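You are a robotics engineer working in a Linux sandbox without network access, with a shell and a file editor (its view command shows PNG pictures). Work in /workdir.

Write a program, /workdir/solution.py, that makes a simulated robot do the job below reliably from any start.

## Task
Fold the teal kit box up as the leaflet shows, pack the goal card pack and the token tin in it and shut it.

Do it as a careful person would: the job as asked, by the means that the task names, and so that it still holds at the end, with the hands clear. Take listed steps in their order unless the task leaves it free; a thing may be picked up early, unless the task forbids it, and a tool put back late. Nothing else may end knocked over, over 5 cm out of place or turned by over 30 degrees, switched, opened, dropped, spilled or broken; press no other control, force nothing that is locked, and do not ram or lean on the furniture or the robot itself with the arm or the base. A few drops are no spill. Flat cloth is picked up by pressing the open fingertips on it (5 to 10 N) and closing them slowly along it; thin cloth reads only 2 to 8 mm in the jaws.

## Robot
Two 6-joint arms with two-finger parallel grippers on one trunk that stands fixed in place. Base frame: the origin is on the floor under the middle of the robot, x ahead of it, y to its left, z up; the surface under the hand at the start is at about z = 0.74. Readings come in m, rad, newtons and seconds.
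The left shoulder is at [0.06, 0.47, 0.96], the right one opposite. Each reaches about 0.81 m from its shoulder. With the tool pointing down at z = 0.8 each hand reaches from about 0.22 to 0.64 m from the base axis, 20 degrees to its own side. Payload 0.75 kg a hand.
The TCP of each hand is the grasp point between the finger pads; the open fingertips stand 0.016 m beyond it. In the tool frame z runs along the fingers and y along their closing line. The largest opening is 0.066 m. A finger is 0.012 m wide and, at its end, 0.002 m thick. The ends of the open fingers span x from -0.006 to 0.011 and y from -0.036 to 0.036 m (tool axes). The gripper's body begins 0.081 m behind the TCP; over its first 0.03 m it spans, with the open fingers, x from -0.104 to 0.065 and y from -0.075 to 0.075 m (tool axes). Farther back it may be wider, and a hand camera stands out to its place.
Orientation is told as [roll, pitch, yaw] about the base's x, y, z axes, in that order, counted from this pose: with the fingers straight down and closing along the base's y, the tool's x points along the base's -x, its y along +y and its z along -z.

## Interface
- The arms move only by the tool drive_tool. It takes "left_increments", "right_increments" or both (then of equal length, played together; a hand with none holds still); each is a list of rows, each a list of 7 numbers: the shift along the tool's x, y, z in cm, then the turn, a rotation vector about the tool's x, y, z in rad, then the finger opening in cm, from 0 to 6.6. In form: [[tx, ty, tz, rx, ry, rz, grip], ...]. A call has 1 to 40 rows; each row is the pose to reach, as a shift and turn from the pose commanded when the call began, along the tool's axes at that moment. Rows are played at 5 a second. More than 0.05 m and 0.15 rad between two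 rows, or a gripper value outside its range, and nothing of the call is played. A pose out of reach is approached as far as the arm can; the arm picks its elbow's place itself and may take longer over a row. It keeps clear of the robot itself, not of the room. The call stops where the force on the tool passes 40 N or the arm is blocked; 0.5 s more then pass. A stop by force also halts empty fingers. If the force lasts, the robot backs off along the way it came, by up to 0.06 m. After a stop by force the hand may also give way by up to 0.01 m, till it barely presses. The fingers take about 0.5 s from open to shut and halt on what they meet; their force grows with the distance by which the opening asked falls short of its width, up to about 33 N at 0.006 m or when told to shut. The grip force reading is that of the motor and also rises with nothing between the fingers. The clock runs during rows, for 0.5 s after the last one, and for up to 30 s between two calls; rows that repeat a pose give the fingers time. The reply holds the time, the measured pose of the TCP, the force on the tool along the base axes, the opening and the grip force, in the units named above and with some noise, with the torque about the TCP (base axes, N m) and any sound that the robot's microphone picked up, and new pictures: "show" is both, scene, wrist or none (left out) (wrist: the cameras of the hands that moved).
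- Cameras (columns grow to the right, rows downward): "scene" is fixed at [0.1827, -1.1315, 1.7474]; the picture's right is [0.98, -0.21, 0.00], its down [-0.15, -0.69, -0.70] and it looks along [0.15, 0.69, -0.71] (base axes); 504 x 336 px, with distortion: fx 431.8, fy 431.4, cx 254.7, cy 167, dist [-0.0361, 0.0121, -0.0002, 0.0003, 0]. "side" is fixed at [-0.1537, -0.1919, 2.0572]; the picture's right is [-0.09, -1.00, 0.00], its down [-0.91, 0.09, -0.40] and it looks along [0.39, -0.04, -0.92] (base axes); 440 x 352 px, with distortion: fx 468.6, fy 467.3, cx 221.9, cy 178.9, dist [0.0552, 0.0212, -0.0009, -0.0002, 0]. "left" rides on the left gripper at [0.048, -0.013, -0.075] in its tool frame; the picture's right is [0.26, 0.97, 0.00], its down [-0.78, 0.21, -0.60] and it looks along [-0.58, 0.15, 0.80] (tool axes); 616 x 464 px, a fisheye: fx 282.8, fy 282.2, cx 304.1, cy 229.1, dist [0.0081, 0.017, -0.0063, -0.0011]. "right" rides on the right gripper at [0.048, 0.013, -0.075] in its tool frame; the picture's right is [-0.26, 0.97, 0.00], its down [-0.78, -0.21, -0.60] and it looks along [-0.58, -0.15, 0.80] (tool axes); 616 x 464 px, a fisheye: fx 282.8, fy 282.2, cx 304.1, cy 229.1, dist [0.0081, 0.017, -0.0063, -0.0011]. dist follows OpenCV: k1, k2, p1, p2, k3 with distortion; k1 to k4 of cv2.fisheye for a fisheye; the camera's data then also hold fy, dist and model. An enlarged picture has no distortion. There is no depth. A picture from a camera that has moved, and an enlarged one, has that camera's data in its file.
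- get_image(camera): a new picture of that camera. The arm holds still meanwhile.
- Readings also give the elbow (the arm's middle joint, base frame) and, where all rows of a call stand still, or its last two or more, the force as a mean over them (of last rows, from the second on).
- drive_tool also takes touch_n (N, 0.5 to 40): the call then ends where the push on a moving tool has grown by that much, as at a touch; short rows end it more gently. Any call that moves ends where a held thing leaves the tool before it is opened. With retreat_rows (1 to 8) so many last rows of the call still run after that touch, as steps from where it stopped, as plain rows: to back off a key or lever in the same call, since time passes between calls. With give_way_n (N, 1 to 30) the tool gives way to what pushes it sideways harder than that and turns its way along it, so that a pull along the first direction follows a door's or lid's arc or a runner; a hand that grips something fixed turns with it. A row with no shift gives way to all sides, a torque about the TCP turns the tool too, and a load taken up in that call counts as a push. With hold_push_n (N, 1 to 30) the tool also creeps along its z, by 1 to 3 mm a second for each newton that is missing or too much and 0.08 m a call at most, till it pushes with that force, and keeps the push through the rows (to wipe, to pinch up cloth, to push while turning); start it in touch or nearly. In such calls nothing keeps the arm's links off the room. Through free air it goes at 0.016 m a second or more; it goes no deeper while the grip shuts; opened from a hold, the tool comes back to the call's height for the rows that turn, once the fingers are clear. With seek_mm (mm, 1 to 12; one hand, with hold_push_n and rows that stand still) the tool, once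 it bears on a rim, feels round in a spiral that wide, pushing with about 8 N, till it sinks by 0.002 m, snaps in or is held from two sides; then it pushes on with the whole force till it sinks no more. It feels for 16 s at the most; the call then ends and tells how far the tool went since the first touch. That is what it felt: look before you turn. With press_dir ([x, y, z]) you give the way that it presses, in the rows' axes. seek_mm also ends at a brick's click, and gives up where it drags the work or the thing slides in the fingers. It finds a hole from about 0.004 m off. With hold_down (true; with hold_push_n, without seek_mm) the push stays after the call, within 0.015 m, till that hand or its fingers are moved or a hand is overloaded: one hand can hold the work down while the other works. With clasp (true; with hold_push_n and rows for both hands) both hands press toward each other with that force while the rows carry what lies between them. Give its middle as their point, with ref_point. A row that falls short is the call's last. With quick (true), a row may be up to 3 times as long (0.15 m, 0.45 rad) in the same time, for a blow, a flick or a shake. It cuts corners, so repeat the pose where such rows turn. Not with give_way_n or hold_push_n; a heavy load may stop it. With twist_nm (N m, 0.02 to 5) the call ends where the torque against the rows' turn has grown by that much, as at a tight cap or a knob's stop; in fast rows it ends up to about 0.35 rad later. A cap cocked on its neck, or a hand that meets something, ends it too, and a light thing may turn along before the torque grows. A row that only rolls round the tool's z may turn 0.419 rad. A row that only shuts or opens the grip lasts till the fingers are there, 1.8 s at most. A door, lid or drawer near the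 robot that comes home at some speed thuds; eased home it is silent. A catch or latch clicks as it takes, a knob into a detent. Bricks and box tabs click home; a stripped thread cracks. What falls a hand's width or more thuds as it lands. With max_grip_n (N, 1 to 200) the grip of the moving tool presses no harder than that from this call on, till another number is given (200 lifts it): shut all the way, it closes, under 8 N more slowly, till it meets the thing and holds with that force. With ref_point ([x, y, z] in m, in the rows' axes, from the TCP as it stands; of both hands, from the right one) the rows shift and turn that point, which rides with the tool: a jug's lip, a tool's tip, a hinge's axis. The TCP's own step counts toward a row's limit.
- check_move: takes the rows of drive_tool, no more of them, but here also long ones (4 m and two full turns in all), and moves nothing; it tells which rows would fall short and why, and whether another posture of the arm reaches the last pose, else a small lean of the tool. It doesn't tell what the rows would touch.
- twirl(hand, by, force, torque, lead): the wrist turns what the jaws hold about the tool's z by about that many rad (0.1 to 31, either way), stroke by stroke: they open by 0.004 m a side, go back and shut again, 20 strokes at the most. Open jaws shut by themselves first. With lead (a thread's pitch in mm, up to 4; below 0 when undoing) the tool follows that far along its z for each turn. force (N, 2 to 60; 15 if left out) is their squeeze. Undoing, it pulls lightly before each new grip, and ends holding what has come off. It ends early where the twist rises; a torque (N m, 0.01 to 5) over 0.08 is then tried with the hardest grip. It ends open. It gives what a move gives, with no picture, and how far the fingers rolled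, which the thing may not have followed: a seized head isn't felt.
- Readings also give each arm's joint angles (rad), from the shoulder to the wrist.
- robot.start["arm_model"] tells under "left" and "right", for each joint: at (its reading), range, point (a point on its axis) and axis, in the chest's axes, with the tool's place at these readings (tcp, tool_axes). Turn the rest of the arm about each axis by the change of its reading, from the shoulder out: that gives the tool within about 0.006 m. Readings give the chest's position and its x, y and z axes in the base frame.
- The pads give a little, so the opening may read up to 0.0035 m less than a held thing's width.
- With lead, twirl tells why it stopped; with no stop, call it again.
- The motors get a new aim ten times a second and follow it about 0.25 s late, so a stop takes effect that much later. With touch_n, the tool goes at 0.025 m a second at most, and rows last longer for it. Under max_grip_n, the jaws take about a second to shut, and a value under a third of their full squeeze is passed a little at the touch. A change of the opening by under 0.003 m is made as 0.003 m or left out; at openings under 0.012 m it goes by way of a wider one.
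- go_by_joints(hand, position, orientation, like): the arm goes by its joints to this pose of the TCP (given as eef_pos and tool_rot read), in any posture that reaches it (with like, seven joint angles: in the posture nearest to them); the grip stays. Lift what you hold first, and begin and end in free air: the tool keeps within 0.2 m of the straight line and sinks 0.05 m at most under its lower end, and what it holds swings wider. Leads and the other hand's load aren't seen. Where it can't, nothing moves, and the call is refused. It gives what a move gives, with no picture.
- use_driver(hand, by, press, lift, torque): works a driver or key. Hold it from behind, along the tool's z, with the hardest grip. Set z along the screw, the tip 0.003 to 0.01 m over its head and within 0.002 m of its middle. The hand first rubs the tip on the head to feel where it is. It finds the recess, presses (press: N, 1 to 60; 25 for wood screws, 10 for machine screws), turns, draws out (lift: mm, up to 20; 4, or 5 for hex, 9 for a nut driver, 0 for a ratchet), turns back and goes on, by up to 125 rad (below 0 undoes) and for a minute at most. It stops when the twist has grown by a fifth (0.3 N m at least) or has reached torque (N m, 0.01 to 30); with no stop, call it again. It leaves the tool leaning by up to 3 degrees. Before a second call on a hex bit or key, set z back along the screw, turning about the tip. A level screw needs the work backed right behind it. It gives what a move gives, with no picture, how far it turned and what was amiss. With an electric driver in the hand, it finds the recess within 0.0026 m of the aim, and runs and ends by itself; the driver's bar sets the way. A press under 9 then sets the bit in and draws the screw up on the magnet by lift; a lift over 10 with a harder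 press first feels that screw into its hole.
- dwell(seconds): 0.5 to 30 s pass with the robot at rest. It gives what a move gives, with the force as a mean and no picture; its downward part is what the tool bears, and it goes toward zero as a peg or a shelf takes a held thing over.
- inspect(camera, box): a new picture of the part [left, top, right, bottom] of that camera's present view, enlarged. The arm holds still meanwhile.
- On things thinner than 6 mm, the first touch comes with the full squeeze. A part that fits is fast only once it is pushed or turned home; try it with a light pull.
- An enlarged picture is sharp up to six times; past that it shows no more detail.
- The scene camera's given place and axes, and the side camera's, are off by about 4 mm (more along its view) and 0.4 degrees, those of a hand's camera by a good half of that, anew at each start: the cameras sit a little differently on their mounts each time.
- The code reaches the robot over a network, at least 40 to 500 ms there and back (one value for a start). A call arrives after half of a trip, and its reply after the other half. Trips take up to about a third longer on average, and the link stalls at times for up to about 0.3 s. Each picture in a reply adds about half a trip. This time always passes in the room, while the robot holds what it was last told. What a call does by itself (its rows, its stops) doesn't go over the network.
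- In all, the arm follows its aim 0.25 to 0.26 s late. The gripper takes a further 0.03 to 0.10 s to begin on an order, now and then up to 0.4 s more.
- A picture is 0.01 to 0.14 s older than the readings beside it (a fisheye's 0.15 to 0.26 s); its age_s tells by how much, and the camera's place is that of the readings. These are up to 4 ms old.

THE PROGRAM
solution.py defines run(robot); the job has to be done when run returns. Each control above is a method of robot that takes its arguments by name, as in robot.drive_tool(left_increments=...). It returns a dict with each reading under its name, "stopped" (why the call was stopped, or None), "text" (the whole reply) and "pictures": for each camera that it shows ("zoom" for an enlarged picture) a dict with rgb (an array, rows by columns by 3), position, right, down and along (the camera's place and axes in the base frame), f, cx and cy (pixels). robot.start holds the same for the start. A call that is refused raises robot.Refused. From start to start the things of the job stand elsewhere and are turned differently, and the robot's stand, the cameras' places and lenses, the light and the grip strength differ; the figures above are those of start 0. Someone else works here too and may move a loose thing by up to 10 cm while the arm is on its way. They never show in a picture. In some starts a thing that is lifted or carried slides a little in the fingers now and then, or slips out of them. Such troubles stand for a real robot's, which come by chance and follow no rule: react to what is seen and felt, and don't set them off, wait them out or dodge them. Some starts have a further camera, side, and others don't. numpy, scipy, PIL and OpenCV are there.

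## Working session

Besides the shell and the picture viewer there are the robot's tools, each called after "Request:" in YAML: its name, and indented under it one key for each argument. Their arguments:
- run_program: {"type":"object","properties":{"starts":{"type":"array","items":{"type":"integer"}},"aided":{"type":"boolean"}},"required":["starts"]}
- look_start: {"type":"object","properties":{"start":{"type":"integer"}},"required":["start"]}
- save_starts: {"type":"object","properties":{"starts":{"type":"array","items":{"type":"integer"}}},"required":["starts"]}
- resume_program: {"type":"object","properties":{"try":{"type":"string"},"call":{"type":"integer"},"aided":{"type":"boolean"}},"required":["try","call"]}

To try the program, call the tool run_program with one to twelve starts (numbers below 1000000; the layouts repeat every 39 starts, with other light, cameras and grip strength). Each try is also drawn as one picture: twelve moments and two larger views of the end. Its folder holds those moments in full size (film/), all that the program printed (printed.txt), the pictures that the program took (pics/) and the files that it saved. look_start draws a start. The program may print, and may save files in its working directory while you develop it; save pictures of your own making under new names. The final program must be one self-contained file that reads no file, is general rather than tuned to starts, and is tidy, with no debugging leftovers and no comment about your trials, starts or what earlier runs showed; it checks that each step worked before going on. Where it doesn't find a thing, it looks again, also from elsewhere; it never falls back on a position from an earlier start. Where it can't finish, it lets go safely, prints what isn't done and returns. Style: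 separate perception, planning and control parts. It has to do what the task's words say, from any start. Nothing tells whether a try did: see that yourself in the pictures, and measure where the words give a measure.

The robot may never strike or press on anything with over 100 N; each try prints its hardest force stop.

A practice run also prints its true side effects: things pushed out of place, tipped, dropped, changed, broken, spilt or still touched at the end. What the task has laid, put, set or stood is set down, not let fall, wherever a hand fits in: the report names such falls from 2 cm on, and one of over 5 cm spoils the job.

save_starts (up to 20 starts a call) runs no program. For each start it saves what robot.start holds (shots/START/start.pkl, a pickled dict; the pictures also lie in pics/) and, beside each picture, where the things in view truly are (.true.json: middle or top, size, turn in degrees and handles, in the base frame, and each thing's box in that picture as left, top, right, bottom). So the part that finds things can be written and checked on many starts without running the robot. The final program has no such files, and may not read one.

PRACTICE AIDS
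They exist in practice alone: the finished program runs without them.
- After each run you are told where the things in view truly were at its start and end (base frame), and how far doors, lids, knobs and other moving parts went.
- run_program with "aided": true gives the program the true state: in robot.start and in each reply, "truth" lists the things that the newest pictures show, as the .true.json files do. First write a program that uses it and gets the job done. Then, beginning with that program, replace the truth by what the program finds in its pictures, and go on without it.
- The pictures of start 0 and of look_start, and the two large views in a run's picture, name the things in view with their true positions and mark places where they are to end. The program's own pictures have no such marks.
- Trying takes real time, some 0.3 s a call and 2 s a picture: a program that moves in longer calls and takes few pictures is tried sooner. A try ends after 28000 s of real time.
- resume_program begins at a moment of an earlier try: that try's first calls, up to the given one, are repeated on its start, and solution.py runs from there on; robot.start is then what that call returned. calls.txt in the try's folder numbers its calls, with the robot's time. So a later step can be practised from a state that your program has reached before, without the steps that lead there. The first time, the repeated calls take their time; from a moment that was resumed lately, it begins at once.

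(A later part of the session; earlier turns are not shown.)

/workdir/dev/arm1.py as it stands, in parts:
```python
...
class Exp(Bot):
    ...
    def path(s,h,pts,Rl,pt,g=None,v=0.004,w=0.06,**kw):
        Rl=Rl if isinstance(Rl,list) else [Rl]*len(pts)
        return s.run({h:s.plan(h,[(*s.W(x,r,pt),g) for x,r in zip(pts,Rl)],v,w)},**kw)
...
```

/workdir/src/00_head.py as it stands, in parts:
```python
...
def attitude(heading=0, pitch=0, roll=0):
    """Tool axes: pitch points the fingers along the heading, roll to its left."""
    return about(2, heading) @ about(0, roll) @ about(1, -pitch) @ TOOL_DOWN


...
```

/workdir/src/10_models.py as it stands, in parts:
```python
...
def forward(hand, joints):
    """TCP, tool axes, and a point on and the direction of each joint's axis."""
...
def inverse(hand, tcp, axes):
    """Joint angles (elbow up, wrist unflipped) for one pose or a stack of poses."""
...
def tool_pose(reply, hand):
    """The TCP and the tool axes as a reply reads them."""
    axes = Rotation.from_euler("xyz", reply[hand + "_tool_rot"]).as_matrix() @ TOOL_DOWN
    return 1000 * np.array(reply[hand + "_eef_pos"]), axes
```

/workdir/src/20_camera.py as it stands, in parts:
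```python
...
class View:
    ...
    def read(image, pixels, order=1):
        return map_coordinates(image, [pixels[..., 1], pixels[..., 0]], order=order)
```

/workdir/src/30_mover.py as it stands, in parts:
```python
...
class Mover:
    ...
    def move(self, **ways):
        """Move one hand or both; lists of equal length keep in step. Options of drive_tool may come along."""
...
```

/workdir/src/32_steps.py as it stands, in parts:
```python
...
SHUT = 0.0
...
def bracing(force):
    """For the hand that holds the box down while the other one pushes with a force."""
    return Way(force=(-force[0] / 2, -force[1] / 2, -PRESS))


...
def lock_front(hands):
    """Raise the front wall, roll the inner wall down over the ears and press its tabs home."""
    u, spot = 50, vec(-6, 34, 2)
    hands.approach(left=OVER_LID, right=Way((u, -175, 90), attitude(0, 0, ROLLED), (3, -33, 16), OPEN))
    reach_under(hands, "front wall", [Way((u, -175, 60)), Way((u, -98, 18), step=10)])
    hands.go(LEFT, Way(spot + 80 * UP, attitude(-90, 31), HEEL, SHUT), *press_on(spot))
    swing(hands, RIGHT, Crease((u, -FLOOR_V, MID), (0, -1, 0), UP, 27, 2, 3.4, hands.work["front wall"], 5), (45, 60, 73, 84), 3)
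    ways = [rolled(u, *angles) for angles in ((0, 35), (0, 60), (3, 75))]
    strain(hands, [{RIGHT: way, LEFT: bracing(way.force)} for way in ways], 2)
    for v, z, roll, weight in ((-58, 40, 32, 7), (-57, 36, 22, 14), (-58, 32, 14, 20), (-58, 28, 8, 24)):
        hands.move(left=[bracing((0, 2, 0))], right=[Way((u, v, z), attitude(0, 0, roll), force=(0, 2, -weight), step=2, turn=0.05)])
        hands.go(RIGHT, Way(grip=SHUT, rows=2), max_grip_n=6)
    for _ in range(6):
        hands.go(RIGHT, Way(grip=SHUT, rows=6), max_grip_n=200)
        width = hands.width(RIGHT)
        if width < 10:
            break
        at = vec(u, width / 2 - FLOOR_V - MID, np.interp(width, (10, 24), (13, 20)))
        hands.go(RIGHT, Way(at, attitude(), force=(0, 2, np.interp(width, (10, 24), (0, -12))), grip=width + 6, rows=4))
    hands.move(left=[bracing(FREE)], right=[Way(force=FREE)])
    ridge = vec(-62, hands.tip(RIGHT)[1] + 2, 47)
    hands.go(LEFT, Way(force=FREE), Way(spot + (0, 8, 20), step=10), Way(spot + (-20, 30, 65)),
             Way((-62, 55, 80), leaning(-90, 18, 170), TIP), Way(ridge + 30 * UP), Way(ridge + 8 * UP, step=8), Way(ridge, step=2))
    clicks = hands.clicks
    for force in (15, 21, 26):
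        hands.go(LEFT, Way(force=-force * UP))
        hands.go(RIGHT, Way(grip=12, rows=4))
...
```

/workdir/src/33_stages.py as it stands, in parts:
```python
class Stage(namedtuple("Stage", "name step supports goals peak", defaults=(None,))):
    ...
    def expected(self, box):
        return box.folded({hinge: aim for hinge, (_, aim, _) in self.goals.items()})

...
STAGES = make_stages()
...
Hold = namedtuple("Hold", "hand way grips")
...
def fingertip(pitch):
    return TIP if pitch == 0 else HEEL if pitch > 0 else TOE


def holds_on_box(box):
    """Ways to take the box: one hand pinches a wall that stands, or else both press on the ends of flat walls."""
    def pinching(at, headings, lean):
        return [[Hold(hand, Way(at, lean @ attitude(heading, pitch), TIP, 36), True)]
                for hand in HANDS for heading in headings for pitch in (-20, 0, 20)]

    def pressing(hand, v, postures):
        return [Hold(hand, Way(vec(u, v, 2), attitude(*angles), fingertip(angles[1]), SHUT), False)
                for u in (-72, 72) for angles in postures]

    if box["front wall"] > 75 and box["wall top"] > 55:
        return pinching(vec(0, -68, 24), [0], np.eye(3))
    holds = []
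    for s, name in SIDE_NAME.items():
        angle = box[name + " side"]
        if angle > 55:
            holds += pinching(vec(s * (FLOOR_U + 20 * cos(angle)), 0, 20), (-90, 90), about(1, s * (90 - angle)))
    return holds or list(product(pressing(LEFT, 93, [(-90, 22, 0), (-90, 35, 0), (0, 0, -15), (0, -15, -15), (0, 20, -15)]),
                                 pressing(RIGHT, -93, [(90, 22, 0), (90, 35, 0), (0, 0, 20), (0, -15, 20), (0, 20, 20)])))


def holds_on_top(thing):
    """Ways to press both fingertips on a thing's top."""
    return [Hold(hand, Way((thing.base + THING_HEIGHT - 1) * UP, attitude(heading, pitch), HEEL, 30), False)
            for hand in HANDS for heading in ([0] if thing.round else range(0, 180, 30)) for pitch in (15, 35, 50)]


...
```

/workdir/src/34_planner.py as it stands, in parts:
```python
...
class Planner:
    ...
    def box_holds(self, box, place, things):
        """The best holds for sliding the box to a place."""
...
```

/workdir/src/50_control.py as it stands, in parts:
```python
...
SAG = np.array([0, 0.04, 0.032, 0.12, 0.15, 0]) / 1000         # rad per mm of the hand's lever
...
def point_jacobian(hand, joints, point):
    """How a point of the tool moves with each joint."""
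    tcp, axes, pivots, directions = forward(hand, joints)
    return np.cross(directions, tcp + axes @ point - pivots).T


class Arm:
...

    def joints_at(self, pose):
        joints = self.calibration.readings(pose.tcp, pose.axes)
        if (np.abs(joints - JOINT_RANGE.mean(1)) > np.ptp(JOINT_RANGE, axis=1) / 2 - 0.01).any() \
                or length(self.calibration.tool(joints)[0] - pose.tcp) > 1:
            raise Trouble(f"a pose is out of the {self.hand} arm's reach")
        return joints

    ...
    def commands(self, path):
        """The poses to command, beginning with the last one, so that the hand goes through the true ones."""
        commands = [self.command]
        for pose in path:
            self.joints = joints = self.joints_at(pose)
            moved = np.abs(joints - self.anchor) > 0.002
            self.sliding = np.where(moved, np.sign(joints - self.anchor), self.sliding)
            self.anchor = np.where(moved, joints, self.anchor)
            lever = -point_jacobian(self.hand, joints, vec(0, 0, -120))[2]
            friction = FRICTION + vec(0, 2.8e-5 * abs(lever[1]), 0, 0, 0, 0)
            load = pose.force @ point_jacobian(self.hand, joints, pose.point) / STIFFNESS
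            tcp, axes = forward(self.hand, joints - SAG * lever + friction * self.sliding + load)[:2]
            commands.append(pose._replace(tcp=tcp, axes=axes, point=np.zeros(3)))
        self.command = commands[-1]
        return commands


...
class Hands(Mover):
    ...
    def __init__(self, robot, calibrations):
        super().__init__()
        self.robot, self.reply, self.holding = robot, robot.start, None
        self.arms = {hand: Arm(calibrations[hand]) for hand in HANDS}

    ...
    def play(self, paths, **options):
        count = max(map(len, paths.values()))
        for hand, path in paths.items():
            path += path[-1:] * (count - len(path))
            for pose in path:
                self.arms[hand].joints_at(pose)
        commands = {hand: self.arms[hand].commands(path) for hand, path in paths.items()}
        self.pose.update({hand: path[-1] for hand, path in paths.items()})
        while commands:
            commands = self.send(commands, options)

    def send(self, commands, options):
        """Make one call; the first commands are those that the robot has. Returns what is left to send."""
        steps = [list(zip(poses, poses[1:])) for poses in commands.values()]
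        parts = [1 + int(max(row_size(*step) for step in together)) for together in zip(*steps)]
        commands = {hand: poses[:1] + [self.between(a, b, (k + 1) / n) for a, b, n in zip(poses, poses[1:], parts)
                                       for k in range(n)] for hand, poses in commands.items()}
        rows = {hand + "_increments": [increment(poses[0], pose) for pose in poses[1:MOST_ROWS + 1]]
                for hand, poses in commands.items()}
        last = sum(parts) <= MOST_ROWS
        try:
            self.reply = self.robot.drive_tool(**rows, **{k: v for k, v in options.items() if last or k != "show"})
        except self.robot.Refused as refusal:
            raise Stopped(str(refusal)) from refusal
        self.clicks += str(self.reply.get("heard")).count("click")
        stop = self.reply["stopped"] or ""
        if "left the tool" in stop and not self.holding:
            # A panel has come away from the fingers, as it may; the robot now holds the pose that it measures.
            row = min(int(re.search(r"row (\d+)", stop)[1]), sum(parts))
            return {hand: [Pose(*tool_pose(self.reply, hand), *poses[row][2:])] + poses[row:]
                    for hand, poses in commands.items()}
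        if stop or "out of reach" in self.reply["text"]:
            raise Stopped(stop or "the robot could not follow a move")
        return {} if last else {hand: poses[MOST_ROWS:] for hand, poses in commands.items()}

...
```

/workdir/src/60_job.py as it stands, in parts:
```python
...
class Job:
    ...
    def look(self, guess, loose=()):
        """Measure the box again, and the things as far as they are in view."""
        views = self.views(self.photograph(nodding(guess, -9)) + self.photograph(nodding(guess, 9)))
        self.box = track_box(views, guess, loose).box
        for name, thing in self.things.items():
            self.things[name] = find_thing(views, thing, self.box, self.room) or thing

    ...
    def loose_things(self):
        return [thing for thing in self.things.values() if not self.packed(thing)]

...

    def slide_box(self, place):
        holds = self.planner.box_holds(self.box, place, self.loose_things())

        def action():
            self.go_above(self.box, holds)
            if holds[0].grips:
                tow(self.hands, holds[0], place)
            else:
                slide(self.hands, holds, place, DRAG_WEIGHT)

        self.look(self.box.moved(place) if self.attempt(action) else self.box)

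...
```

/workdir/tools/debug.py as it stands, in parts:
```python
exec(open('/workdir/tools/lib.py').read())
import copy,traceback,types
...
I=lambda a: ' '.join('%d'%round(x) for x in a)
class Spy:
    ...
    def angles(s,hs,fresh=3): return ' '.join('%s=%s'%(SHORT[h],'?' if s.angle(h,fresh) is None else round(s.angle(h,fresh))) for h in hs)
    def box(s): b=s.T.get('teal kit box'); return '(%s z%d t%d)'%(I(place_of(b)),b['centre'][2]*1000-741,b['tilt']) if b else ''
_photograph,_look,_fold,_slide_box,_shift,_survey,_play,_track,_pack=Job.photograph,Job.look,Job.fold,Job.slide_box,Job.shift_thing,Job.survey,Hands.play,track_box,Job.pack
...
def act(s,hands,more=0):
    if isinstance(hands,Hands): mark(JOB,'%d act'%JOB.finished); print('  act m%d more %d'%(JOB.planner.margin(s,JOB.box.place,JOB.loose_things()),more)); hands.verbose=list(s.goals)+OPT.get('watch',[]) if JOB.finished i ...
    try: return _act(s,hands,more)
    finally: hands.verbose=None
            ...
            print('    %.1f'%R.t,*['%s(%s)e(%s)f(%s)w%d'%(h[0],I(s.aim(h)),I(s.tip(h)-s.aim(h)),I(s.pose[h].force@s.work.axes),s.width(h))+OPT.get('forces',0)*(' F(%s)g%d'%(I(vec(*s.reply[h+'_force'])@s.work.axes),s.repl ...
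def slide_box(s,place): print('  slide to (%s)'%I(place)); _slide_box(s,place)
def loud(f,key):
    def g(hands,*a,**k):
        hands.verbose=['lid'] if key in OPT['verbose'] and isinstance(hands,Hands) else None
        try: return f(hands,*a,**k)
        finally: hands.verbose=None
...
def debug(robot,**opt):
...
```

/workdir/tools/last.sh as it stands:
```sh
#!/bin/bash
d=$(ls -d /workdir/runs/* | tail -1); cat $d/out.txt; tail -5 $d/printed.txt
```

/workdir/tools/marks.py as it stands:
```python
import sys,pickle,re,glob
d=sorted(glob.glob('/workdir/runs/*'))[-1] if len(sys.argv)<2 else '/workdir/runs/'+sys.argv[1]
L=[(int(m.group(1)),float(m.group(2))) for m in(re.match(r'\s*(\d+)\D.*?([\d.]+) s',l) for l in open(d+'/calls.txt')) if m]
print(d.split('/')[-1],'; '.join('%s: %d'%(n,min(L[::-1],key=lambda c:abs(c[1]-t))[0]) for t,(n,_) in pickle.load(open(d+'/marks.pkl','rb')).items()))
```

```bash
cd /workdir; sed -n 110,293p src/34_planner.py; cat src/36_views.py
```

```text
            good = margins > HOPELESS
            points, spare = (self.cloud, 2) if isinstance(obstacle, Walls) else (self.low, 6)
            margins[good] = np.minimum(margins[good], obstacle.distance(carried(points, places[good])).min(1) - spare)
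        return margins


def alike(thing, place):
    """All places at which the thing lies just the same."""
    return np.array([place + (0, 0, turn) for turn in range(0, 360, 30 if thing.round else 180)])


def toward(first, last):
    """The last place, with its yaw counted the short way from the first."""
    return vec(*last[:2], first[2] + wrap(last[2] - first[2]))


Shift = namedtuple("Shift", "margin thing hold place base")
Shift.__doc__ = "A planned shift: the thing (turned as the hold needs it), and the place and height where it ends."


class Planner:
    """Chooses places for the box, and ways to get it and the other things where they are needed."""

    def __init__(self, room):
        self.room, self.demands, self.maps = room, {}, {}
        box = Box()
        for stage in STAGES:
            self.demands[stage.name] = Demand(stage.act, box, stage.supports)
            self.maps[stage.name] = self.demands[stage.name].margins(PLACES, room)
            box = stage.expected(box)

    def margins(self, stage, things):
        return self.demands[stage.name].among(self.maps[stage.name], PLACES, things)

    def margin(self, stage, place, things):
        return self.demands[stage.name].margins(place[None], self.room, things)[0]

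    def suits(self, stage, place, things):
        """Whether the box can stay where it is."""
        margin = self.margin(stage, place, things)
        return margin >= 4 or margin >= self.margins(stage, things).max() - 8

    def station(self, stages, box, things):
        """A place that suits the first stage and as many as possible of those after it, with a free way to it."""
        score = self.margins(stages[0], things)
        wanted = min(14, score.max() - 3)
        for stage in stages[1:]:
            both = np.minimum(score, self.margins(stage, things))
            if both.max() < wanted:
                break
            score = both
        score = np.minimum(score, 26) - 0.02 * length(PLACES[:, :2] - box.place[:2]) - 0.08 * np.abs(PLACES[:, 2])
        outline = box.moved((0, 0, 0)).outline()[::3]

        def way_there(i):
            swept = carried(outline, between_places(box.place, PLACES[i], 20)[1:])
            return min(self.room.clearance(swept).min(), *[thing.distance(swept).min() - 6 for thing in things], 0)

        return PLACES[max(np.argsort(-score)[:80], key=lambda i: score[i] + way_there(i))]

    def in_the_way(self, stages, box, things):
        """The thing that lies on the box or leaves too little room for one of the stages, if any."""
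        for thing in things:
            if thing.distance(box.points()).min() < 2:
                return thing
        for stage in stages:
            free = self.maps[stage.name].max()
            if things and self.margins(stage, things).max() < min(free - 6, 3):
                return min(things, key=lambda thing: self.margins(stage, [thing]).max())
        return None

    def box_holds(self, box, place, things):
        """The best holds for sliding the box to a place."""
        path, walls = between_places(box.place, place, 30), Walls(box.moved((0, 0, 0)))

        def margin(hold):
            demand = Demand.of_hold(hold, box, dragging(box, hold, place, DRAG_WEIGHT))
            from_walls = 25 if hold.grips else 5 * (walls.distance(demand.cloud).min() - 2)
            return min(demand.margins(path, self.room, things).min(), from_walls, 25) - 0.1 * tilt(hold)

        options = holds_on_box(box)
        margins = {id(hold): margin(hold) for hold in {id(hold): hold for holds in options for hold in holds}.values()}
        return max(options, key=lambda holds: sum(min(margins[id(hold)], 15) for hold in holds)
                   + 3 * min(margins[id(hold)] for hold in holds))

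    def parking(self, stages, box, thing):
        """For each spot, how well a thing there keeps out of the way of the stages."""
        clouds = [box.outline(), box.points()]
        for i, stage in enumerate(stages):
            if not self.suits(stage, box.place, []):
                box = box.moved(self.station(stages[i:], box, []))
            clouds.append(carried(self.demands[stage.name].low, box.place[None])[0])
        tree = cKDTree(np.vstack(clouds)[:, :2])
        rims = carried(thing.rim(count=12), SPOTS)[..., :2]
        return np.minimum(tree.query(rims)[0].min(1), tree.query(SPOTS[:, :2])[0] - min(thing.half)) / 2 - 4

    def shift(self, thing, values, box, others):
        """The best way to get a thing to a spot, given the value of each spot."""
        obstacles = [Walls(box), *others]
        flat = thing.moved((0, 0, 0), 0)
        values = np.minimum(np.minimum(values, 14), self.lying(flat, SPOTS, box, others))
        spots, values = SPOTS[values > HOPELESS], values[values > HOPELESS]
        options = []
        for hold in grips_on(thing) + holds_on_top(thing) * (thing.base == 0):
            demand, starts = Demand.of_hold(hold, thing), alike(thing, thing.place)
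            at_starts = demand.margins(starts, self.room, obstacles)
            if at_starts.max() > HOPELESS:
                at_spots = np.minimum(values, demand.margins(spots, self.room, obstacles))
                for start, at_start in zip(starts, at_starts):
                    turns = np.abs(wrap(spots[:, 2] - start[2]))
                    scores = np.minimum(at_spots, min(at_start, 20)) - 0.015 * length(spots[:, :2] - start[:2]) \
                        - 0.03 * turns - 99 * (turns > (100 if hold.grips else 65))
                    options += [(scores[i], hold, demand, start, toward(start, spots[i])) for i in np.argsort(-scores)[:6]]
        best = None
        for score, hold, demand, start, place in sorted(options, key=lambda option: -option[0])[:300]:
            if best and best.margin >= score:
                break
            path = between_places(start, place, 25)
            on_the_way = demand.margins(path, self.room, obstacles * (not hold.grips)).min()
            if not hold.grips:
                lying = self.lying(flat, path, box, others)
                on_the_way = min(on_the_way, 5 * (lying.min() - min(lying[0], 0)) + 20)
            if not best or min(score, on_the_way) > best.margin:
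                best = Shift(min(score, on_the_way), thing.moved(start), hold, place, 0.0)
        return best

    def lying(self, thing, places, box, others):
        """The room that a thing would have round it on the table."""
        rims = carried(thing.moved((0, 0, 0)).outline()[48::3], places)
        return np.min([self.room.clearance(rims), self.room.support(rims) - 10,
                       *[obstacle.distance(rims) - 14 for obstacle in (Walls(box, 0), *others)]], 0).min(1)

    def packings(self, thing, target, box, others):
        """Holds that can set a thing down at its target in the box: margin, hold and place."""
        obstacles, inside = [Walls(box), *others], thing.moved(target, CARD)
        places = alike(thing, target)
        for hold, inside_hold in zip(grips_on(thing), grips_on(inside)):
            demand = Demand.of_hold(inside_hold, inside)
            margins = demand.margins(places, self.room)
            margins = np.minimum(margins, 4 * demand.among(np.full(len(places), 50.0), places, obstacles))
            yield from ((margin, hold, place) for margin, place in zip(margins, places) if margin > 0)

    def packing(self, thing, target, box, others):
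        """The best way to pack a thing from where it lies."""
        best, starts = None, alike(thing, thing.place)
        for margin, hold, place in self.packings(thing, target, box, others):
            demand = Demand.of_hold(hold, thing)
            for start, at_start in zip(starts, demand.margins(starts, self.room, [Walls(box), *others])):
                end = toward(start, place)
                score = min(margin, at_start, 20) - 0.02 * abs(end[2] - start[2]) - 0.04 * tilt(hold)
                if not best or score > best.margin:
                    score = min(score, demand.margins(self.route(start, end, box, others)[:, :3], self.room).min() + 6)
                if not best or score > best.margin:
                    best = Shift(score, thing.moved(start), hold, end, CARD)
        return best

    def staging(self, thing, target, box, others):
        """For each spot, how well a thing could be packed from there."""
        values, flat = np.full(len(SPOTS), -99.0), thing.moved((0, 0, 0), 0)
        best = {}
        for margin, hold, _ in self.packings(flat, target, box, others):
            best[id(hold)] = max(margin, best.get(id(hold), (0,))[0]), hold
        for margin, hold in best.values():
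            margins = Demand.of_hold(hold, flat).margins(SPOTS, self.room, [Walls(box), *others])
            values = np.maximum(values, np.minimum(margins - 8, margin))
        values = values.reshape(-1, 12)
        return np.max([np.roll(values, k, 1) for k in range(0, 12, 1 if thing.round else 6)], 0).ravel()

    @staticmethod
    def route(start, end, box, others):
        """Rows of (x, y, yaw, height) that keep a carried thing low, and clear of the lid and all else."""
        corners = [start, end]
        u, v, _ = box.to_own((*start[:2], TABLE))
        if v > 30 and u > FLOOR_U and length(end[:2] - box.place[:2]) < FLOOR_U:
            corners.insert(1, vec(*box.to_base((150, 10, 0))[:2], (start[2] + end[2]) / 2))
        places = np.vstack([between_places(a, b, 14) for a, b in zip(corners, corners[1:])])
        points = np.vstack([box.points(), box.outline(), *[other.outline() for other in others]])
        points = points[points[:, 2] < TABLE + 50]
        near = length(places[:, None, :2] - points[:, :2]) < 78
        return np.c_[places, 11 + np.where(near, points[:, 2] - TABLE, 0).max(1)]


def tilt(hold):
    return np.arccos(-hold.way.axes[2, 2]) / DEG
GROUND = Box()

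# Shifts from the left hand's lookout, and its heading, pitch and roll, for the pictures that calibrate it.
SURVEY = [((-10, 10, -85), (0, 0, -50)), ((-20, 0, -105), (30, 10, -25)), ((-10, 20, -75), (-15, -20, 0)),
          ((10, 40, -85), (-70, -5, 0)), ((0, 20, -75), (-90, 45, 0)), ((0, 20, -45), (-125, 15, 0)),
          ((-40, 0, -105), (-20, 25, 0)), ((0, 0, 0), (0, 0, 0))]


def lookouts(box, shift=(0, 0, 0), angles=(0, 0, 0)):
    """Waypoints in the base frame from which the hands' cameras see the box; the right mirrors the left."""
    x, z = np.clip(box.place[0], 290, 400), max(215, box.outline()[:, 2].max() - TABLE + 55)
    nearest, ways = SHOULDER[LEFT][1] - np.sqrt(585 ** 2 - z ** 2 - (x - SHOULDER[LEFT][0]) ** 2), {}
    for hand, s, aside in ((LEFT, 1, 150), (RIGHT, -1, 110)):
        at = vec(x, max(s * box.place[1] + aside, nearest), z) + shift
        ways[hand] = Way(at * (1, s, 1), attitude(*vec(*angles) * (s, 1, s)), TIP, OPEN, FREE)
    return ways


def nodding(box, pitch, outward=0):
    """The lookouts, with the hands pitched about their wrists."""
    return lookouts(box, (216 * sin(pitch), outward, 0), (0, pitch, 0))


def aside(box, hand, work):
    """Where an idle hand waits, in the frame of the work."""
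    way = lookouts(box)[hand]
    at = GROUND.to_base((310, 320 * np.sign(way.at[1]), way.at[2]))
    return way._replace(at=work.to_own(at), axes=work.axes.T @ way.axes)
```

```bash
cd /workdir; cat > /tmp/e.py <<'E'
import sys; sys.path.insert(0,'/workdir/tools'); from sub import sub
s=open('src/33_stages.py').read()
a=s.index('def holds_on_box'); b=s.index('def holds_on_top')
s=s[:a]+'''def pinches(at, headings):
    return [[Hold(hand, Way(at, attitude(heading, pitch), TIP, 56), True)]
            for hand in HANDS for heading in headings for pitch in (-20, 0, 20)]


def pinches_on_side(s):
    """Ways to pinch a side; that also sets it upright."""
    return pinches(vec(s * FLOOR_U, 0, 18), (-90, 90))


def holds_on_box(box):
    """Ways to take the box: one hand pinches a wall that stands, or else both press on the ends of flat walls."""
    def pressing(hand, v, postures):
        return [Hold(hand, Way(vec(u, v, 2), attitude(*angles), fingertip(angles[1]), SHUT), False)
                for u in (-72, 72) for angles in postures]

    if box["front wall"] > 75 and box["wall top"] > 55:
        return pinches(vec(0, -68, 24), [0])
    holds = [hold for s, name in SIDE_NAME.items() if box[name + " side"] > 58 for hold in pinches_on_side(s)]
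    return holds or list(product(pressing(LEFT, 93, [(-90, 22, 0), (-90, 35, 0), (0, 0, -15), (0, -15, -15), (0, 20, -15)]),
                                 pressing(RIGHT, -93, [(90, 22, 0), (90, 35, 0), (0, 0, 20), (0, -15, 20), (0, 20, 20)])))


'''+s[b:]
open('src/33_stages.py','w').write(s)
sub('src/34_planner.py','def box_holds(self, box, place, things):\n        """The best holds for sliding the box to a place."""','def box_holds(self, options, box, place, things):\n        """The best of some sets of holds for sliding the box to a place."""')
sub('src/34_planner.py','        options = holds_on_box(box)\n','')
sub('src/60_job.py','''    def slide_box(self, place):
        holds = self.planner.box_holds(self.box, place, self.loose_things())''','''    def slide_box(self, place, options=None):
        holds = self.planner.box_holds(options or holds_on_box(self.box), self.box, place, self.loose_things())''')
sub('tools/debug.py',"def slide_box(s,place): print('  slide to (%s)'%I(place)); _slide_box(s,place)","def slide_box(s,place,*a): print('  slide to (%s)'%I(place)); _slide_box(s,place,*a)")
sub('src/32_steps.py','''((-58, 40, 32, 7), (-57, 36, 22, 14), (-58, 32, 14, 20), (-58, 28, 8, 24)):
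        hands.move(left=[bracing((0, 2, 0))], right=[Way((u, v, z), attitude(0, 0, roll), force=(0, 2, -weight), step=2, turn=0.05)])''','''((-58, 39, 32, 5), (-58, 35, 22, 8), (-59, 31, 14, 10), (-60, 27, 8, 11)):
        force = vec(0, 2 - 0.4 * weight, -weight)
        hands.move(left=[bracing(force)], right=[Way((u, v, z), attitude(0, 0, roll), force=force, step=2, turn=0.05)])''')
sub('src/32_steps.py','force=(0, 2, np.interp(width, (10, 24), (0, -12)))','force=(0, 1, np.interp(width, (10, 24), (0, -8)))')
E
python3 /tmp/e.py; grep -n "box_holds" tools/*.py; cat > solution.py <<'E'
exec(open('/workdir/tools/debug.py').read())
def first(job):
    for s in (1,-1): job.slide_box(job.box.place.copy(),pinches_on_side(s))
    job.hands.work=job.box; STAGES[8].act(job.hands); job.look(STAGES[8].expected(job.box),STAGES[8].goals)
def run(robot): debug(robot, truth_angles=True, verbose=(8,'tow'), watch=['far side','near side'], forces=1, stop=9, resume='058_start0', first=first)
E
sed -i "s/hands.verbose=\['lid'\] if key/hands.verbose=OPT.get('watch',['lid']) if key/" tools/debug.py
```

```text
(no output)
```

Request:
resume_program:
  try: "058_start0"
  call: 326
  aided: true

```text
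start 0: the program ran to its end; ended at 899 s after 95 calls; force stops 0; side effects: none; picture: runs/064_start0/film.png
truly, at the start (base frame, m): teal kit box middle [0.326, -0.105, 0.741], turned -3.0 degrees; goal card pack middle [0.554, -0.119, 0.749], turned -78.0 degrees; teal kit box inside top [0.326, -0.103, 0.743], turned -3.0 degrees; token tin middle [0.527, 0.025, 0.749], turned -111.0 degrees; teal kit box inner wall middle [0.319, -0.247, 0.741], turned to 0.0 degrees (shut 90.0, open 0.0); teal kit box wall top middle [0.32, -0.223, 0.741], turned to -0.0 degrees (shut 90.0, open 0.0); teal kit box front wall middle [0.321, -0.198, 0.741], turned to -0.0 degrees (shut 90.0, open 0.0); teal kit box right front ear middle [0.426, -0.206, 0.741], turned to -0.0 degrees (shut 90.0, open 0.0); teal kit box lid middle [0.336, 0.076, 0.741], turned to 0.0 degrees (shut 90.0, open 0.0); teal kit box back wall middle [0.331, -0.012, 0.741], turned to -0.0 degrees (shut 90.0, open 0.0); teal kit box left front ear middle [0.216, -0.194, 0.741], turned to -0.0 degrees (shut 90.0, open 0.0); teal kit box right lid wing middle [0.432, 0.074, 0.741], turned to 0.0 degrees (shut 90.0, open 0.0); box leaflet middle [0.529, -0.475, 0.873], turned -90.0 degrees; teal kit box right back ear middle [0.436, -0.018, 0.741], turned to 0.0 degrees (shut 90.0, open 0.0); teal kit box lid flap middle [0.34, 0.159, 0.741], turned to 0.0 degrees (shut 90.0, open 0.0); teal kit box left lid wing middle [0.241, 0.084, 0.741], turned to 0.0 degrees (shut 90.0, open 0.0)
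truly, at the end (base frame, m): teal kit box middle [0.383, 0.033, 0.742], turned -7.0 degrees; goal card pack middle [0.554, -0.119, 0.749], turned -78.0 degrees; teal kit box inside top [0.383, 0.035, 0.743], turned -7.0 degrees; token tin middle [0.527, 0.025, 0.749], turned -111.0 degrees; teal kit box inner wall middle [0.373, -0.045, 0.789], turned to 74.8 degrees (shut 90.0, open 0.0); teal kit box lid flap middle [0.413, 0.281, 0.808], turned to 1.2 degrees (shut 90.0, open 0.0); teal kit box wall top middle [0.371, -0.064, 0.779], turned to 34.0 degrees (shut 90.0, open 0.0); teal kit box right front ear middle [0.434, -0.045, 0.767], turned to 81.9 degrees (shut 90.0, open 0.0); teal kit box lid middle [0.404, 0.207, 0.771], turned to 26.2 degrees (shut 90.0, open 0.0); teal kit box front wall middle [0.372, -0.051, 0.759], turned to 51.6 degrees (shut 90.0, open 0.0); teal kit box right lid wing middle [0.499, 0.197, 0.772], turned to 0.1 degrees (shut 90.0, open 0.0); teal kit box left front ear middle [0.313, -0.031, 0.767], turned to 81.8 degrees (shut 90.0, open 0.0); teal kit box left lid wing middle [0.309, 0.22, 0.772], turned to 0.0 degrees (shut 90.0, open 0.0); teal kit box right back ear middle [0.453, 0.095, 0.766], turned to 87.0 degrees (shut 90.0, open 0.0); teal kit box right side middle [0.469, 0.023, 0.763], turned to 81.9 degrees (shut 90.0, open 0.0); teal kit box left back ear middle [0.328, 0.109, 0.767], turned to 89.0 degrees (shut 90.0, open 0.0)
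truly, parts that move: teal kit box inner wall turns from 90 (shut) to 0 (open) degrees: 0 at the start, 0 to 131.2 on the way, 74.8 at the end; teal kit box wall top turns from 90 (shut) to 0 (open) degrees: -0 at the start, -0 to 60.7 on the way, 34 at the end; teal kit box front wall turns from 90 (shut) to 0 (open) degrees: -0 at the start, -0 to 90.7 on the way, 51.6 at the end; teal kit box right front ear turns from 90 (shut) to 0 (open) degrees: -0 at the start, -0 to 90 on the way, 81.9 at the end; teal kit box lid turns from 90 (shut) to 0 (open) degrees: 0 at the start, 0 to 26.2 on the way, 26.2 at the end; teal kit box back wall turns from 90 (shut) to 0 (open) degrees: -0 at the start, -1.6 to 2.9 on the way, -0 at the end; teal kit box left front ear turns from 90 (shut) to 0 (open) degrees: -0 at the start, -0 to 90 on the way, 81.8 at the end; teal kit box right lid wing turns from 90 (shut) to 0 (open) degrees: 0 at the start, 0 to 0.1 on the way, 0.1 at the end
```

```bash
cd /workdir; bash tools/last.sh | sed -E 's/l\(-6 34 2\)e[^w]*w[0-9]+ F\([^)]*\)g[0-9]+//' | cut -c1-200
```

```text
  slide to (379 38 -7)
    780.4 l(84 0 18)e(-2 0 -2)f(0 0 0)w56 F(-3 2 3)g0 Fs=71 Ns=69 (383 39 -7 z1 t0)
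    783.9 l(84 0 18)e(-3 0 -6)f(0 0 0)w2 F(-9 7 2)g20 Fs=89 Ns=69 (379 39 -7 z1 t0)
    787.9 l(84 0 93)e(-2 -1 -6)f(0 0 0)w56 F(-1 1 0)g0 Fs=82 Ns=69 (379 40 -7 z1 t0)
  794 see (375 38 -7) moved (-4 1 0) true(379 40 -7 z1 t0) n763
  slide to (375 38 -7)
    800.7 l(-84 0 18)e(-1 0 0)f(0 0 0)w56 F(1 0 3)g0 Fs=82 Ns=69 (379 40 -7 z1 t0)
    804.2 l(-84 0 18)e(-1 1 -2)f(0 0 0)w2 F(2 -2 5)g20 Fs=82 Ns=90 (378 39 -7 z0 t0)
    808.2 l(-84 0 93)e(-2 -1 1)f(0 0 0)w55 F(1 -1 -5)g0 Fs=82 Ns=80 (376 40 -7 z1 t0)
  815 see (373 39 -7) moved (-3 0 0) true(376 40 -7 z1 t0) Ffe=89/81 n680
  act m17 more 0
    819.1 l(0 140 110)e(0 1 0)f(0 0 0)w0 F(1 -1 3)g24 r(50 -175 90)e(-1 0 1)f(0 0 0)w65 F(1 0 4)g0 fw=0 wt=0 iw=54 Ffe=81 Nfe=81 Fs=? Ns=? (376 40 -7 z1 t0)
    823.0 l(0 154 7)e(-2 0 -3)f(0 0 -2)w0 F(-2 1 3)g24 fw=0 wt=0 iw=54 Ffe=81 Nfe=81 Fs=? Ns=? (378 46 -6 z32 t16)
    825.8 r(50 -98 18)e(0 0 0)f(0 0 0)w65 F(-3 -4 4)g0 fw=0 wt=0 iw=54 Ffe=81 Nfe=? Fs=82 Ns=? (378 46 -6 z31 t15)
    828.5 l(0 140 75)e(1 0 1)f(0 0 0)w0 F(0 -1 -5)g25 fw=0 wt=0 iw=54 Ffe=82 Nfe=81 Fs=81 Ns=? (378 42 -7 z15 t7)
    832.7  fw=19 wt=1 iw=54 Ffe=82 Nfe=81 Fs=81 Ns=80 (379 39 -7 z4 t3)
    833.8 r(50 -92 19)e(4 -2 -1)f(0 3 3)w66 F(-4 -8 1)g1  fw=34 wt=1 iw=54 Ffe=82 Nfe=81 Fs=81 Ns=80 (380 40 -6 z2 t1)
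    835.0 r(50 -87 24)e(4 0 0)f(-1 4 3)w66 F(4 -2 -10)g0  fw=54 wt=1 iw=54 Ffe=82 Nfe=81 Fs=81 Ns=80 (380 40 -6 z1 t0)
    836.0 r(50 -81 27)e(3 1 2)f(-2 3 2)w66 F(3 -4 -8)g0  fw=68 wt=1 iw=54 Ffe=84 Nfe=84 Fs=80 Ns=79 (380 40 -6 z0 t0)
    837.1 r(50 -76 28)e(-10 7 4)f(-2 3 1)w66 F(1 -4 -5)g0  fw=89 wt=1 iw=54 Ffe=89 Nfe=89 Fs=80 Ns=78 (380 40 -6 z0 t0)
    838.1 r(50 -64 52)e(-9 9 4)f(0 5 0)w52 F(1 -1 2)g0  fw=87 wt=1 iw=54 Ffe=89 Nfe=89 Fs=80 Ns=78 (381 41 -6 z0 t0)
    839.2 r(50 -60 47)e(-4 3 1)f(1 3 -1)w48 F(-5 -6 4)g0  fw=86 wt=2 iw=59 Ffe=89 Nfe=89 Fs=80 Ns=78 (381 41 -6 z0 t0)
    840.2 r(50 -58 43)e(0 -1 -1)f(1 0 -3)w44 F(-1 1 -3)g0  fw=83 wt=5 iw=78 Ffe=88 Nfe=88 Fs=80 Ns=78 (381 41 -6 z0 t0)
    841.8  r(50 -58 39)e(1 -2 -3)f(0 0 -5)w44 F(-3 -5 5)g0 fw=83 wt=7 iw=94 Ffe=88 Nfe=88 Fs=80 Ns=78 (381 41 -6 z0 t0)
    846.4 r(50 -58 39)e(0 0 -2)f(0 0 -5)w33 F(0 -1 7)g3 fw=83 wt=5 iw=99 Ffe=88 Nfe=88 Fs=80 Ns=80 (381 41 -6 z0 t0)
    848.4  r(50 -58 35)e(1 0 0)f(0 -1 -8)w30 F(-2 1 8)g3 fw=84 wt=8 iw=105 Ffe=88 Nfe=88 Fs=82 Ns=82 (381 41 -6 z0 t0)
    849.4 r(50 -58 35)e(1 0 0)f(0 -1 -8)w30 F(-1 1 7)g3 fw=84 wt=8 iw=106 Ffe=88 Nfe=88 Fs=82 Ns=82 (381 41 -6 z0 t0)
    850.6  r(50 -59 31)e(0 0 -1)f(0 -2 -10)w29 F(-1 2 8)g4 fw=87 wt=8 iw=118 Ffe=89 Nfe=89 Fs=85 Ns=85 (381 41 -6 z0 t0)
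    851.7 r(50 -59 31)e(1 0 -2)f(0 -2 -10)w29 F(-1 2 6)g4 fw=88 wt=8 iw=121 Ffe=89 Nfe=89 Fs=85 Ns=85 (381 41 -6 z0 t0)
    853.6  r(50 -60 27)e(1 -1 -3)f(0 -2 -11)w26 F(0 5 8)g3 fw=90 wt=14 iw=131 Ffe=90 Nfe=90 Fs=87 Ns=87 (381 41 -6 z0 t0)
    854.7 r(50 -60 27)e(1 -2 -4)f(0 -2 -11)w25 F(-3 -1 8)g4 fw=90 wt=16 iw=131 Ffe=90 Nfe=90 Fs=87 Ns=87 (381 41 -6 z0 t0)
   keys 855.7 [('stopped in row 1 (right hand)', 'the held thing left the tool; the commanded pose is now the ')]
    857.5 r(50 -60 27)e(1 -5 -4)f(0 -2 -11)w10 F(-5 -6 2)g32 fw=91 wt=45 iw=126 Ffe=90 Nfe=90 Fs=88 Ns=88 (381 40 -6 z1 t0)
    859.0 r(50 -68 13)e(4 7 11)f(0 1 0)w16 F(-6 -11 1)g3 fw=90 wt=35 iw=121 Ffe=90 Nfe=90 Fs=87 Ns=87 (384 39 -5 z1 t0)
    861.2 r(50 -68 13)e(3 8 11)f(0 1 0)w9 F(-1 -3 3)g27 fw=91 wt=50 iw=124 Ffe=90 Nfe=90 Fs=87 Ns=87 (385 45 -7 z1 t0)
    862.0  r(50 -68 13)e(3 8 11)f(0 0 0)w8 F(1 0 3)g25 fw=91 wt=53 iw=123 Ffe=90 Nfe=90 Fs=87 Ns=87 (385 45 -7 z1 t0)
    868.3 l(-62 -58 47)e(1 -13 25)f(0 0 0)w0 F(1 0 4)g24 fw=91 wt=58 iw=121 Ffe=90 Nfe=90 Fs=88 Ns=88 (386 46 -7 z3 t2)
    869.5 l(-62 -58 47)e(-8 -8 5)f(0 0 -15)w0 F(-1 0 2)g25 fw=91 wt=58 iw=121 Ffe=90 Nfe=90 Fs=88 Ns=88 (386 46 -7 z3 t2)
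    871.0 r(50 -68 13)e(3 7 9)f(0 0 0)w11 F(-3 -6 0)g4 fw=90 wt=51 iw=120 Ffe=90 Nfe=90 Fs=87 Ns=87 (385 44 -7 z1 t0)
    872.6 r(50 -68 13)e(3 7 9)f(0 0 0)w7 F(4 5 2)g28 fw=91 wt=57 iw=122 Ffe=90 Nfe=90 Fs=87 Ns=87 (385 46 -7 z3 t2)
    873.5 l(-62 -58 47)e(-10 -6 1)f(0 0 -21)w0 F(4 -5 9)g25 fw=91 wt=58 iw=121 Ffe=90 Nfe=90 Fs=88 Ns=88 (385 46 -7 z3 t2)
    875.1 r(50 -68 13)e(3 7 9)f(0 0 0)w13 F(-4 -6 1)g3 fw=90 wt=56 iw=113 Ffe=90 Nfe=90 Fs=87 Ns=87 (387 44 -9 z1 t0)
    876.8 r(50 -68 13)e(3 7 9)f(0 0 0)w7 F(4 5 3)g23 fw=91 wt=59 iw=121 Ffe=90 Nfe=90 Fs=88 Ns=88 (386 45 -8 z2 t1)
    877.6 l(-62 -58 47)e(-11 -5 1)f(0 0 -26)w0 F(1 -1 11)g24 fw=91 wt=59 iw=120 Ffe=90 Nfe=90 Fs=88 Ns=88 (385 45 -8 z1 t1)
    879.0 r(50 -68 13)e(3 7 10)f(0 0 0)w12 F(-5 -8 1)g1 fw=90 wt=59 iw=112 Ffe=90 Nfe=90 Fs=88 Ns=88 (386 44 -8 z1 t0)
    885.3 r(50 -68 13)e(2 8 10)f(0 0 0)w8 F(-1 -3 3)g17 fw=91 wt=61 iw=119 Ffe=90 Nfe=90 Fs=88 Ns=88 (385 46 -7 z2 t1)
    886.9 r(50 -68 13)e(2 7 8)f(0 0 0)w30 F(-4 -5 0)g0 fw=90 wt=59 iw=96 Ffe=90 Nfe=90 Fs=88 Ns=88 (385 45 -8 z1 t0)
    890.7 l(-62 60 110)e(3 -10 20)f(0 0 0)w0 F(3 -5 -2)g25 fw=88 wt=49 iw=98 Ffe=89 Nfe=89 Fs=86 Ns=86 (386 43 -9 z1 t0)
    892.7 r(50 -68 93)e(1 5 13)f(0 0 0)w29 F(1 1 -4)g0 fw=52 wt=34 iw=75 Ffe=82 Nfe=82 Fs=82 Ns=80 (383 33 -7 z1 t0)
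  899 see (379 31 -7) moved (6 -8 0) true(383 33 -7 z1 t0) fw=51/51 wt=28/34 iw=80/74 Ffe=93/81 Ns=71/80 Nfe=99/81 n740
DONE
t 899 wall 188 cpu 7 calls 95
```

```bash
cd /workdir; cat > /tmp/e.py <<'E'
import sys; sys.path.insert(0,'/workdir/tools'); from sub import sub
s=open('src/50_control.py').read()
a=s.index('            # A panel has come away'); b=s.index('        if stop or "out of reach"')
s=s[:a]+'''            # A panel has come away from the fingers, as it may; the robot now holds both hands where they are.
            row = min(int(re.search(r"row (\\d+)", stop)[1]), sum(parts))
            self.unsure = True
            self.send_all({hand: [arm.resting(*tool_pose(self.reply, hand)),
                                  commands[hand][row] if hand in commands else arm.command]
                           for hand, arm in self.arms.items()})
            return {hand: poses[row:] for hand, poses in commands.items() if poses[row + 1:]}
'''+s[b:]
s=s.replace('''        while commands:
            commands = self.send(commands, options)

    def send(self, commands, options):''','''        self.send_all(commands, **options)

    def send_all(self, commands, **options):
        while commands:
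            commands = self.send(commands, options)

    def send(self, commands, options):''')
s=s.replace('''    def joints_at(self, pose):''','''    def resting(self, tcp, axes):
        """The command under which the arm stays at a pose that is read."""
        joints = inverse(self.hand, tcp, axes)
        return Pose(*forward(self.hand, joints - SAG * self.lever(joints))[:2], OPEN, np.zeros(3), np.zeros(3))

    def lever(self, joints):
        """The lever of the hand's weight about each joint."""
        return -point_jacobian(self.hand, joints, vec(0, 0, -120))[2]

    def joints_at(self, pose):''')
s=s.replace("lever = -point_jacobian(self.hand, joints, vec(0, 0, -120))[2]\n            friction","lever = self.lever(joints)\n            friction")
s=s.replace("self.robot, self.reply, self.holding = robot, robot.start, None","self.robot, self.reply, self.holding, self.unsure = robot, robot.start, None, False")
open('src/50_control.py','w').write(s)
E
python3 /tmp/e.py; grep -n "act\b\|^8\|act$" /dev/null; python3 tools/marks.py 064_start0 | tail -3; grep -n " 81[0-9]\.[0-9] s" runs/064_start0/calls.txt; sed -i "s/    for s in (1,-1).*//; s/058_start0/064_start0/" solution.py
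```

```text
064_start0 0 crease the lid: 11; 0 act: 19; 1 raise the far side: 26; 1 act: 60; 2 raise the near side: 98; 2 act: 120; 3 act: 140; 4 turn in the near back ear: 158; 4 act: 221; 5 act: 239; 6 turn in the near front ear: 256; 6 act: 274; 7 crease the inner wall: 291; 7 act: 304; 8 lock the front wall: 313; 8 act: 326; 8 act: 344
343:343 812.7 s drive_tool
344:344 814.6 s drive_tool
345:345 819.1 s drive_tool
346:346 819.2 s get_image
```

Request:
resume_program:
  try: "064_start0"
  call: 344
  aided: true

```text
start 0: the program ran to its end; ended at 898 s after 75 calls; force stops 0; side effects: none; picture: runs/065_start0/film.png
truly, at the start (base frame, m): teal kit box middle [0.326, -0.105, 0.741], turned -3.0 degrees; goal card pack middle [0.554, -0.119, 0.749], turned -78.0 degrees; teal kit box inside top [0.326, -0.103, 0.743], turned -3.0 degrees; token tin middle [0.527, 0.025, 0.749], turned -111.0 degrees; teal kit box inner wall middle [0.319, -0.247, 0.741], turned to 0.0 degrees (shut 90.0, open 0.0); teal kit box wall top middle [0.32, -0.223, 0.741], turned to -0.0 degrees (shut 90.0, open 0.0); teal kit box front wall middle [0.321, -0.198, 0.741], turned to -0.0 degrees (shut 90.0, open 0.0); teal kit box right front ear middle [0.426, -0.206, 0.741], turned to -0.0 degrees (shut 90.0, open 0.0); teal kit box lid middle [0.336, 0.076, 0.741], turned to 0.0 degrees (shut 90.0, open 0.0); teal kit box back wall middle [0.331, -0.012, 0.741], turned to -0.0 degrees (shut 90.0, open 0.0); teal kit box left front ear middle [0.216, -0.194, 0.741], turned to -0.0 degrees (shut 90.0, open 0.0); teal kit box right lid wing middle [0.432, 0.074, 0.741], turned to 0.0 degrees (shut 90.0, open 0.0); box leaflet middle [0.529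, -0.475, 0.873], turned -90.0 degrees; teal kit box right back ear middle [0.436, -0.018, 0.741], turned to 0.0 degrees (shut 90.0, open 0.0); teal kit box lid flap middle [0.34, 0.159, 0.741], turned to 0.0 degrees (shut 90.0, open 0.0); teal kit box left lid wing middle [0.241, 0.084, 0.741], turned to 0.0 degrees (shut 90.0, open 0.0)
truly, at the end (base frame, m): teal kit box middle [0.381, 0.043, 0.742], turned -5.0 degrees; goal card pack middle [0.554, -0.119, 0.749], turned -78.0 degrees; teal kit box inside top [0.381, 0.045, 0.743], turned -5.0 degrees; token tin middle [0.527, 0.025, 0.749], turned -111.0 degrees; teal kit box wall top middle [0.375, -0.025, 0.785], turned to 88.6 degrees (shut 90.0, open 0.0); teal kit box lid flap middle [0.405, 0.297, 0.795], turned to 1.2 degrees (shut 90.0, open 0.0); teal kit box lid middle [0.397, 0.219, 0.765], turned to 21.7 degrees (shut 90.0, open 0.0); teal kit box right front ear middle [0.432, -0.03, 0.763], turned to 89.5 degrees (shut 90.0, open 0.0); teal kit box front wall middle [0.374, -0.028, 0.763], turned to 89.3 degrees (shut 90.0, open 0.0); teal kit box inner wall middle [0.375, -0.021, 0.764], turned to 90.5 degrees (shut 90.0, open 0.0); teal kit box right lid wing middle [0.493, 0.213, 0.766], turned to 0.1 degrees (shut 90.0, open 0.0); teal kit box right back ear middle [0.447, 0.107, 0.764], turned to 87.0 degrees (shut 90.0, open 0.0); teal kit box left front ear middle [0.318, -0.02, 0.763], turned to 89.5 degrees (shut 90.0, open 0.0); teal kit box left back ear middle [0.328, 0.117, 0.764], turned to 89.1 degrees (shut 90.0, open 0.0); teal kit box left lid wing middle [0.302, 0.231, 0.766], turned to 0.0 degrees (shut 90.0, open 0.0); teal kit box back wall middle [0.39, 0.136, 0.742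], turned to -1.4 degrees (shut 90.0, open 0.0)
truly, parts that move: teal kit box inner wall turns from 90 (shut) to 0 (open) degrees: 0 at the start, 0 to 129.6 on the way, 90.5 at the end; teal kit box wall top turns from 90 (shut) to 0 (open) degrees: -0 at the start, -0.1 to 89.4 on the way, 88.6 at the end; teal kit box front wall turns from 90 (shut) to 0 (open) degrees: -0 at the start, -0 to 90.7 on the way, 89.3 at the end; teal kit box right front ear turns from 90 (shut) to 0 (open) degrees: -0 at the start, -0 to 90 on the way, 89.5 at the end; teal kit box lid turns from 90 (shut) to 0 (open) degrees: 0 at the start, 0 to 24.8 on the way, 21.7 at the end; teal kit box back wall turns from 90 (shut) to 0 (open) degrees: -0 at the start, -1.7 to 3.5 on the way, -1.4 at the end; teal kit box left front ear turns from 90 (shut) to 0 (open) degrees: -0 at the start, -0 to 90 on the way, 89.5 at the end; teal kit box right lid wing turns from 90 (shut) to 0 (open) degrees: 0 at the start, 0 to 0.1 on the way, 0.1 at the end
```

```bash
cd /workdir; bash tools/last.sh | tail -n +17 | sed -E 's/Ffe=.*Ns=[0-9?]+//' | cut -c1-200
```

```text
    850.9 l(-6 34 2)e(2 0 0)f(0 1 -15)w0 F(1 -1 22)g25 r(50 -58 35)e(1 1 0)f(0 -1 -8)w29 F(-3 -2 11)g4 fw=85 wt=7 iw=106  (382 41 -5 z0 t0)
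    852.0 r(50 -58 35)e(1 1 -1)f(0 -1 -8)w29 F(1 3 9)g3 fw=85 wt=8 iw=107  (382 41 -5 z0 t0)
    853.2 l(-6 34 2)e(2 0 0)f(0 1 -15)w0 F(0 -1 22)g24 r(50 -59 31)e(1 -3 -7)f(0 -2 -10)w29 F(-2 1 6)g3 fw=90 wt=12 iw=129  (382 41 -5 z0 t0)
    854.3 r(50 -59 31)e(1 -3 -8)f(0 -2 -10)w29 F(-1 1 6)g3 fw=90 wt=13 iw=129  (382 40 -5 z0 t0)
    855.5 l(-6 34 2)e(2 0 0)f(0 1 -15)w0 F(-2 -1 20)g24 r(50 -60 27)e(1 -2 -4)f(0 -2 -11)w26 F(-3 -1 11)g3 fw=91 wt=17 iw=130  (382 40 -5 z0 t0)
    857.1 r(50 -60 27)e(1 -2 -5)f(0 -2 -11)w23 F(-1 0 8)g3 fw=90 wt=24 iw=128  (382 40 -5 z0 t0)
   keys 858.1 [('stopped in row 1 (right hand)', 'the held thing left the tool; the commanded pose is now the ')]
    860.4 r(50 -60 27)e(0 -5 -7)f(0 -2 -11)w9 F(2 6 6)g33 fw=91 wt=52 iw=124  (382 39 -6 z0 t0)
    861.4 l(-6 34 2)e(2 0 0)f(0 0 -15)w0 F(-1 1 21)g24 r(50 -60 27)e(0 -5 -8)f(0 0 0)w9 F(1 -2 3)g32 fw=91 wt=55 iw=123  (382 39 -6 z0 t0)
    867.7 l(-62 -63 47)e(-3 1 1)f(0 0 0)w0 F(-5 8 10)g25 fw=91 wt=60 iw=119  (383 46 -7 z10 t7)
    869.0 l(-62 -63 47)e(-2 0 1)f(0 0 -15)w0 F(2 0 23)g25 fw=90 wt=61 iw=119  (383 45 -7 z10 t8)
    870.6 r(50 -60 27)e(0 -2 -8)f(0 0 0)w12 F(-1 -2 0)g2 fw=89 wt=65 iw=106  (384 45 -7 z8 t6)
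    876.9 r(50 -60 27)e(0 -2 -8)f(0 0 0)w8 F(-1 -2 0)g16 fw=90 wt=68 iw=112  (382 46 -6 z10 t8)
    877.7 l(-62 -63 47)e(-3 0 0)f(0 0 -21)w0 F(2 1 25)g24 fw=90 wt=68 iw=112  (382 46 -6 z10 t8)
    879.1 r(50 -60 27)e(-1 -1 -8)f(0 0 0)w12 F(-2 -2 0)g0 fw=89 wt=71 iw=105  (382 46 -6 z9 t7)
    880.8 r(50 -60 27)e(-1 -1 -8)f(0 0 0)w8 F(0 0 0)g32 fw=90 wt=72 iw=108  (382 46 -6 z10 t8)
    881.6 l(-62 -63 47)e(-3 0 0)f(0 0 -26)w0 F(4 -2 34)g24 fw=90 wt=73 iw=108  (382 46 -6 z10 t8)
   heard 883.1 click, click
    883.1 r(50 -60 27)e(-1 -1 -8)f(0 0 0)w12 F(1 1 0)g0 fw=89 wt=86 iw=95  (382 47 -6 z9 t7)
    884.7 r(50 -60 27)e(-1 -1 -8)f(0 0 0)w8 F(0 0 0)g32 fw=89 wt=87 iw=94  (382 46 -6 z9 t7)
    886.4 r(50 -60 27)e(-1 -1 -8)f(0 0 0)w30 F(1 0 0)g0 fw=89 wt=89 iw=91  (382 46 -6 z8 t6)
    890.0 l(-62 60 110)e(2 0 -1)f(0 0 0)w0 F(4 -7 -2)g24 fw=89 wt=89 iw=90  (381 43 -5 z1 t0)
    892.1 r(50 -60 107)e(0 1 -2)f(0 0 0)w30 F(2 2 -4)g0 fw=89 wt=89 iw=90  (381 43 -5 z1 t0)
  898 see (376 41 -6) moved (4 2 1) true(381 43 -5 z1 t0) fw=85/89 wt=87/88 iw=99/90 /89 Nfe=87/89 n578
DONE
t 898 wall 131 cpu 6 calls 75
```

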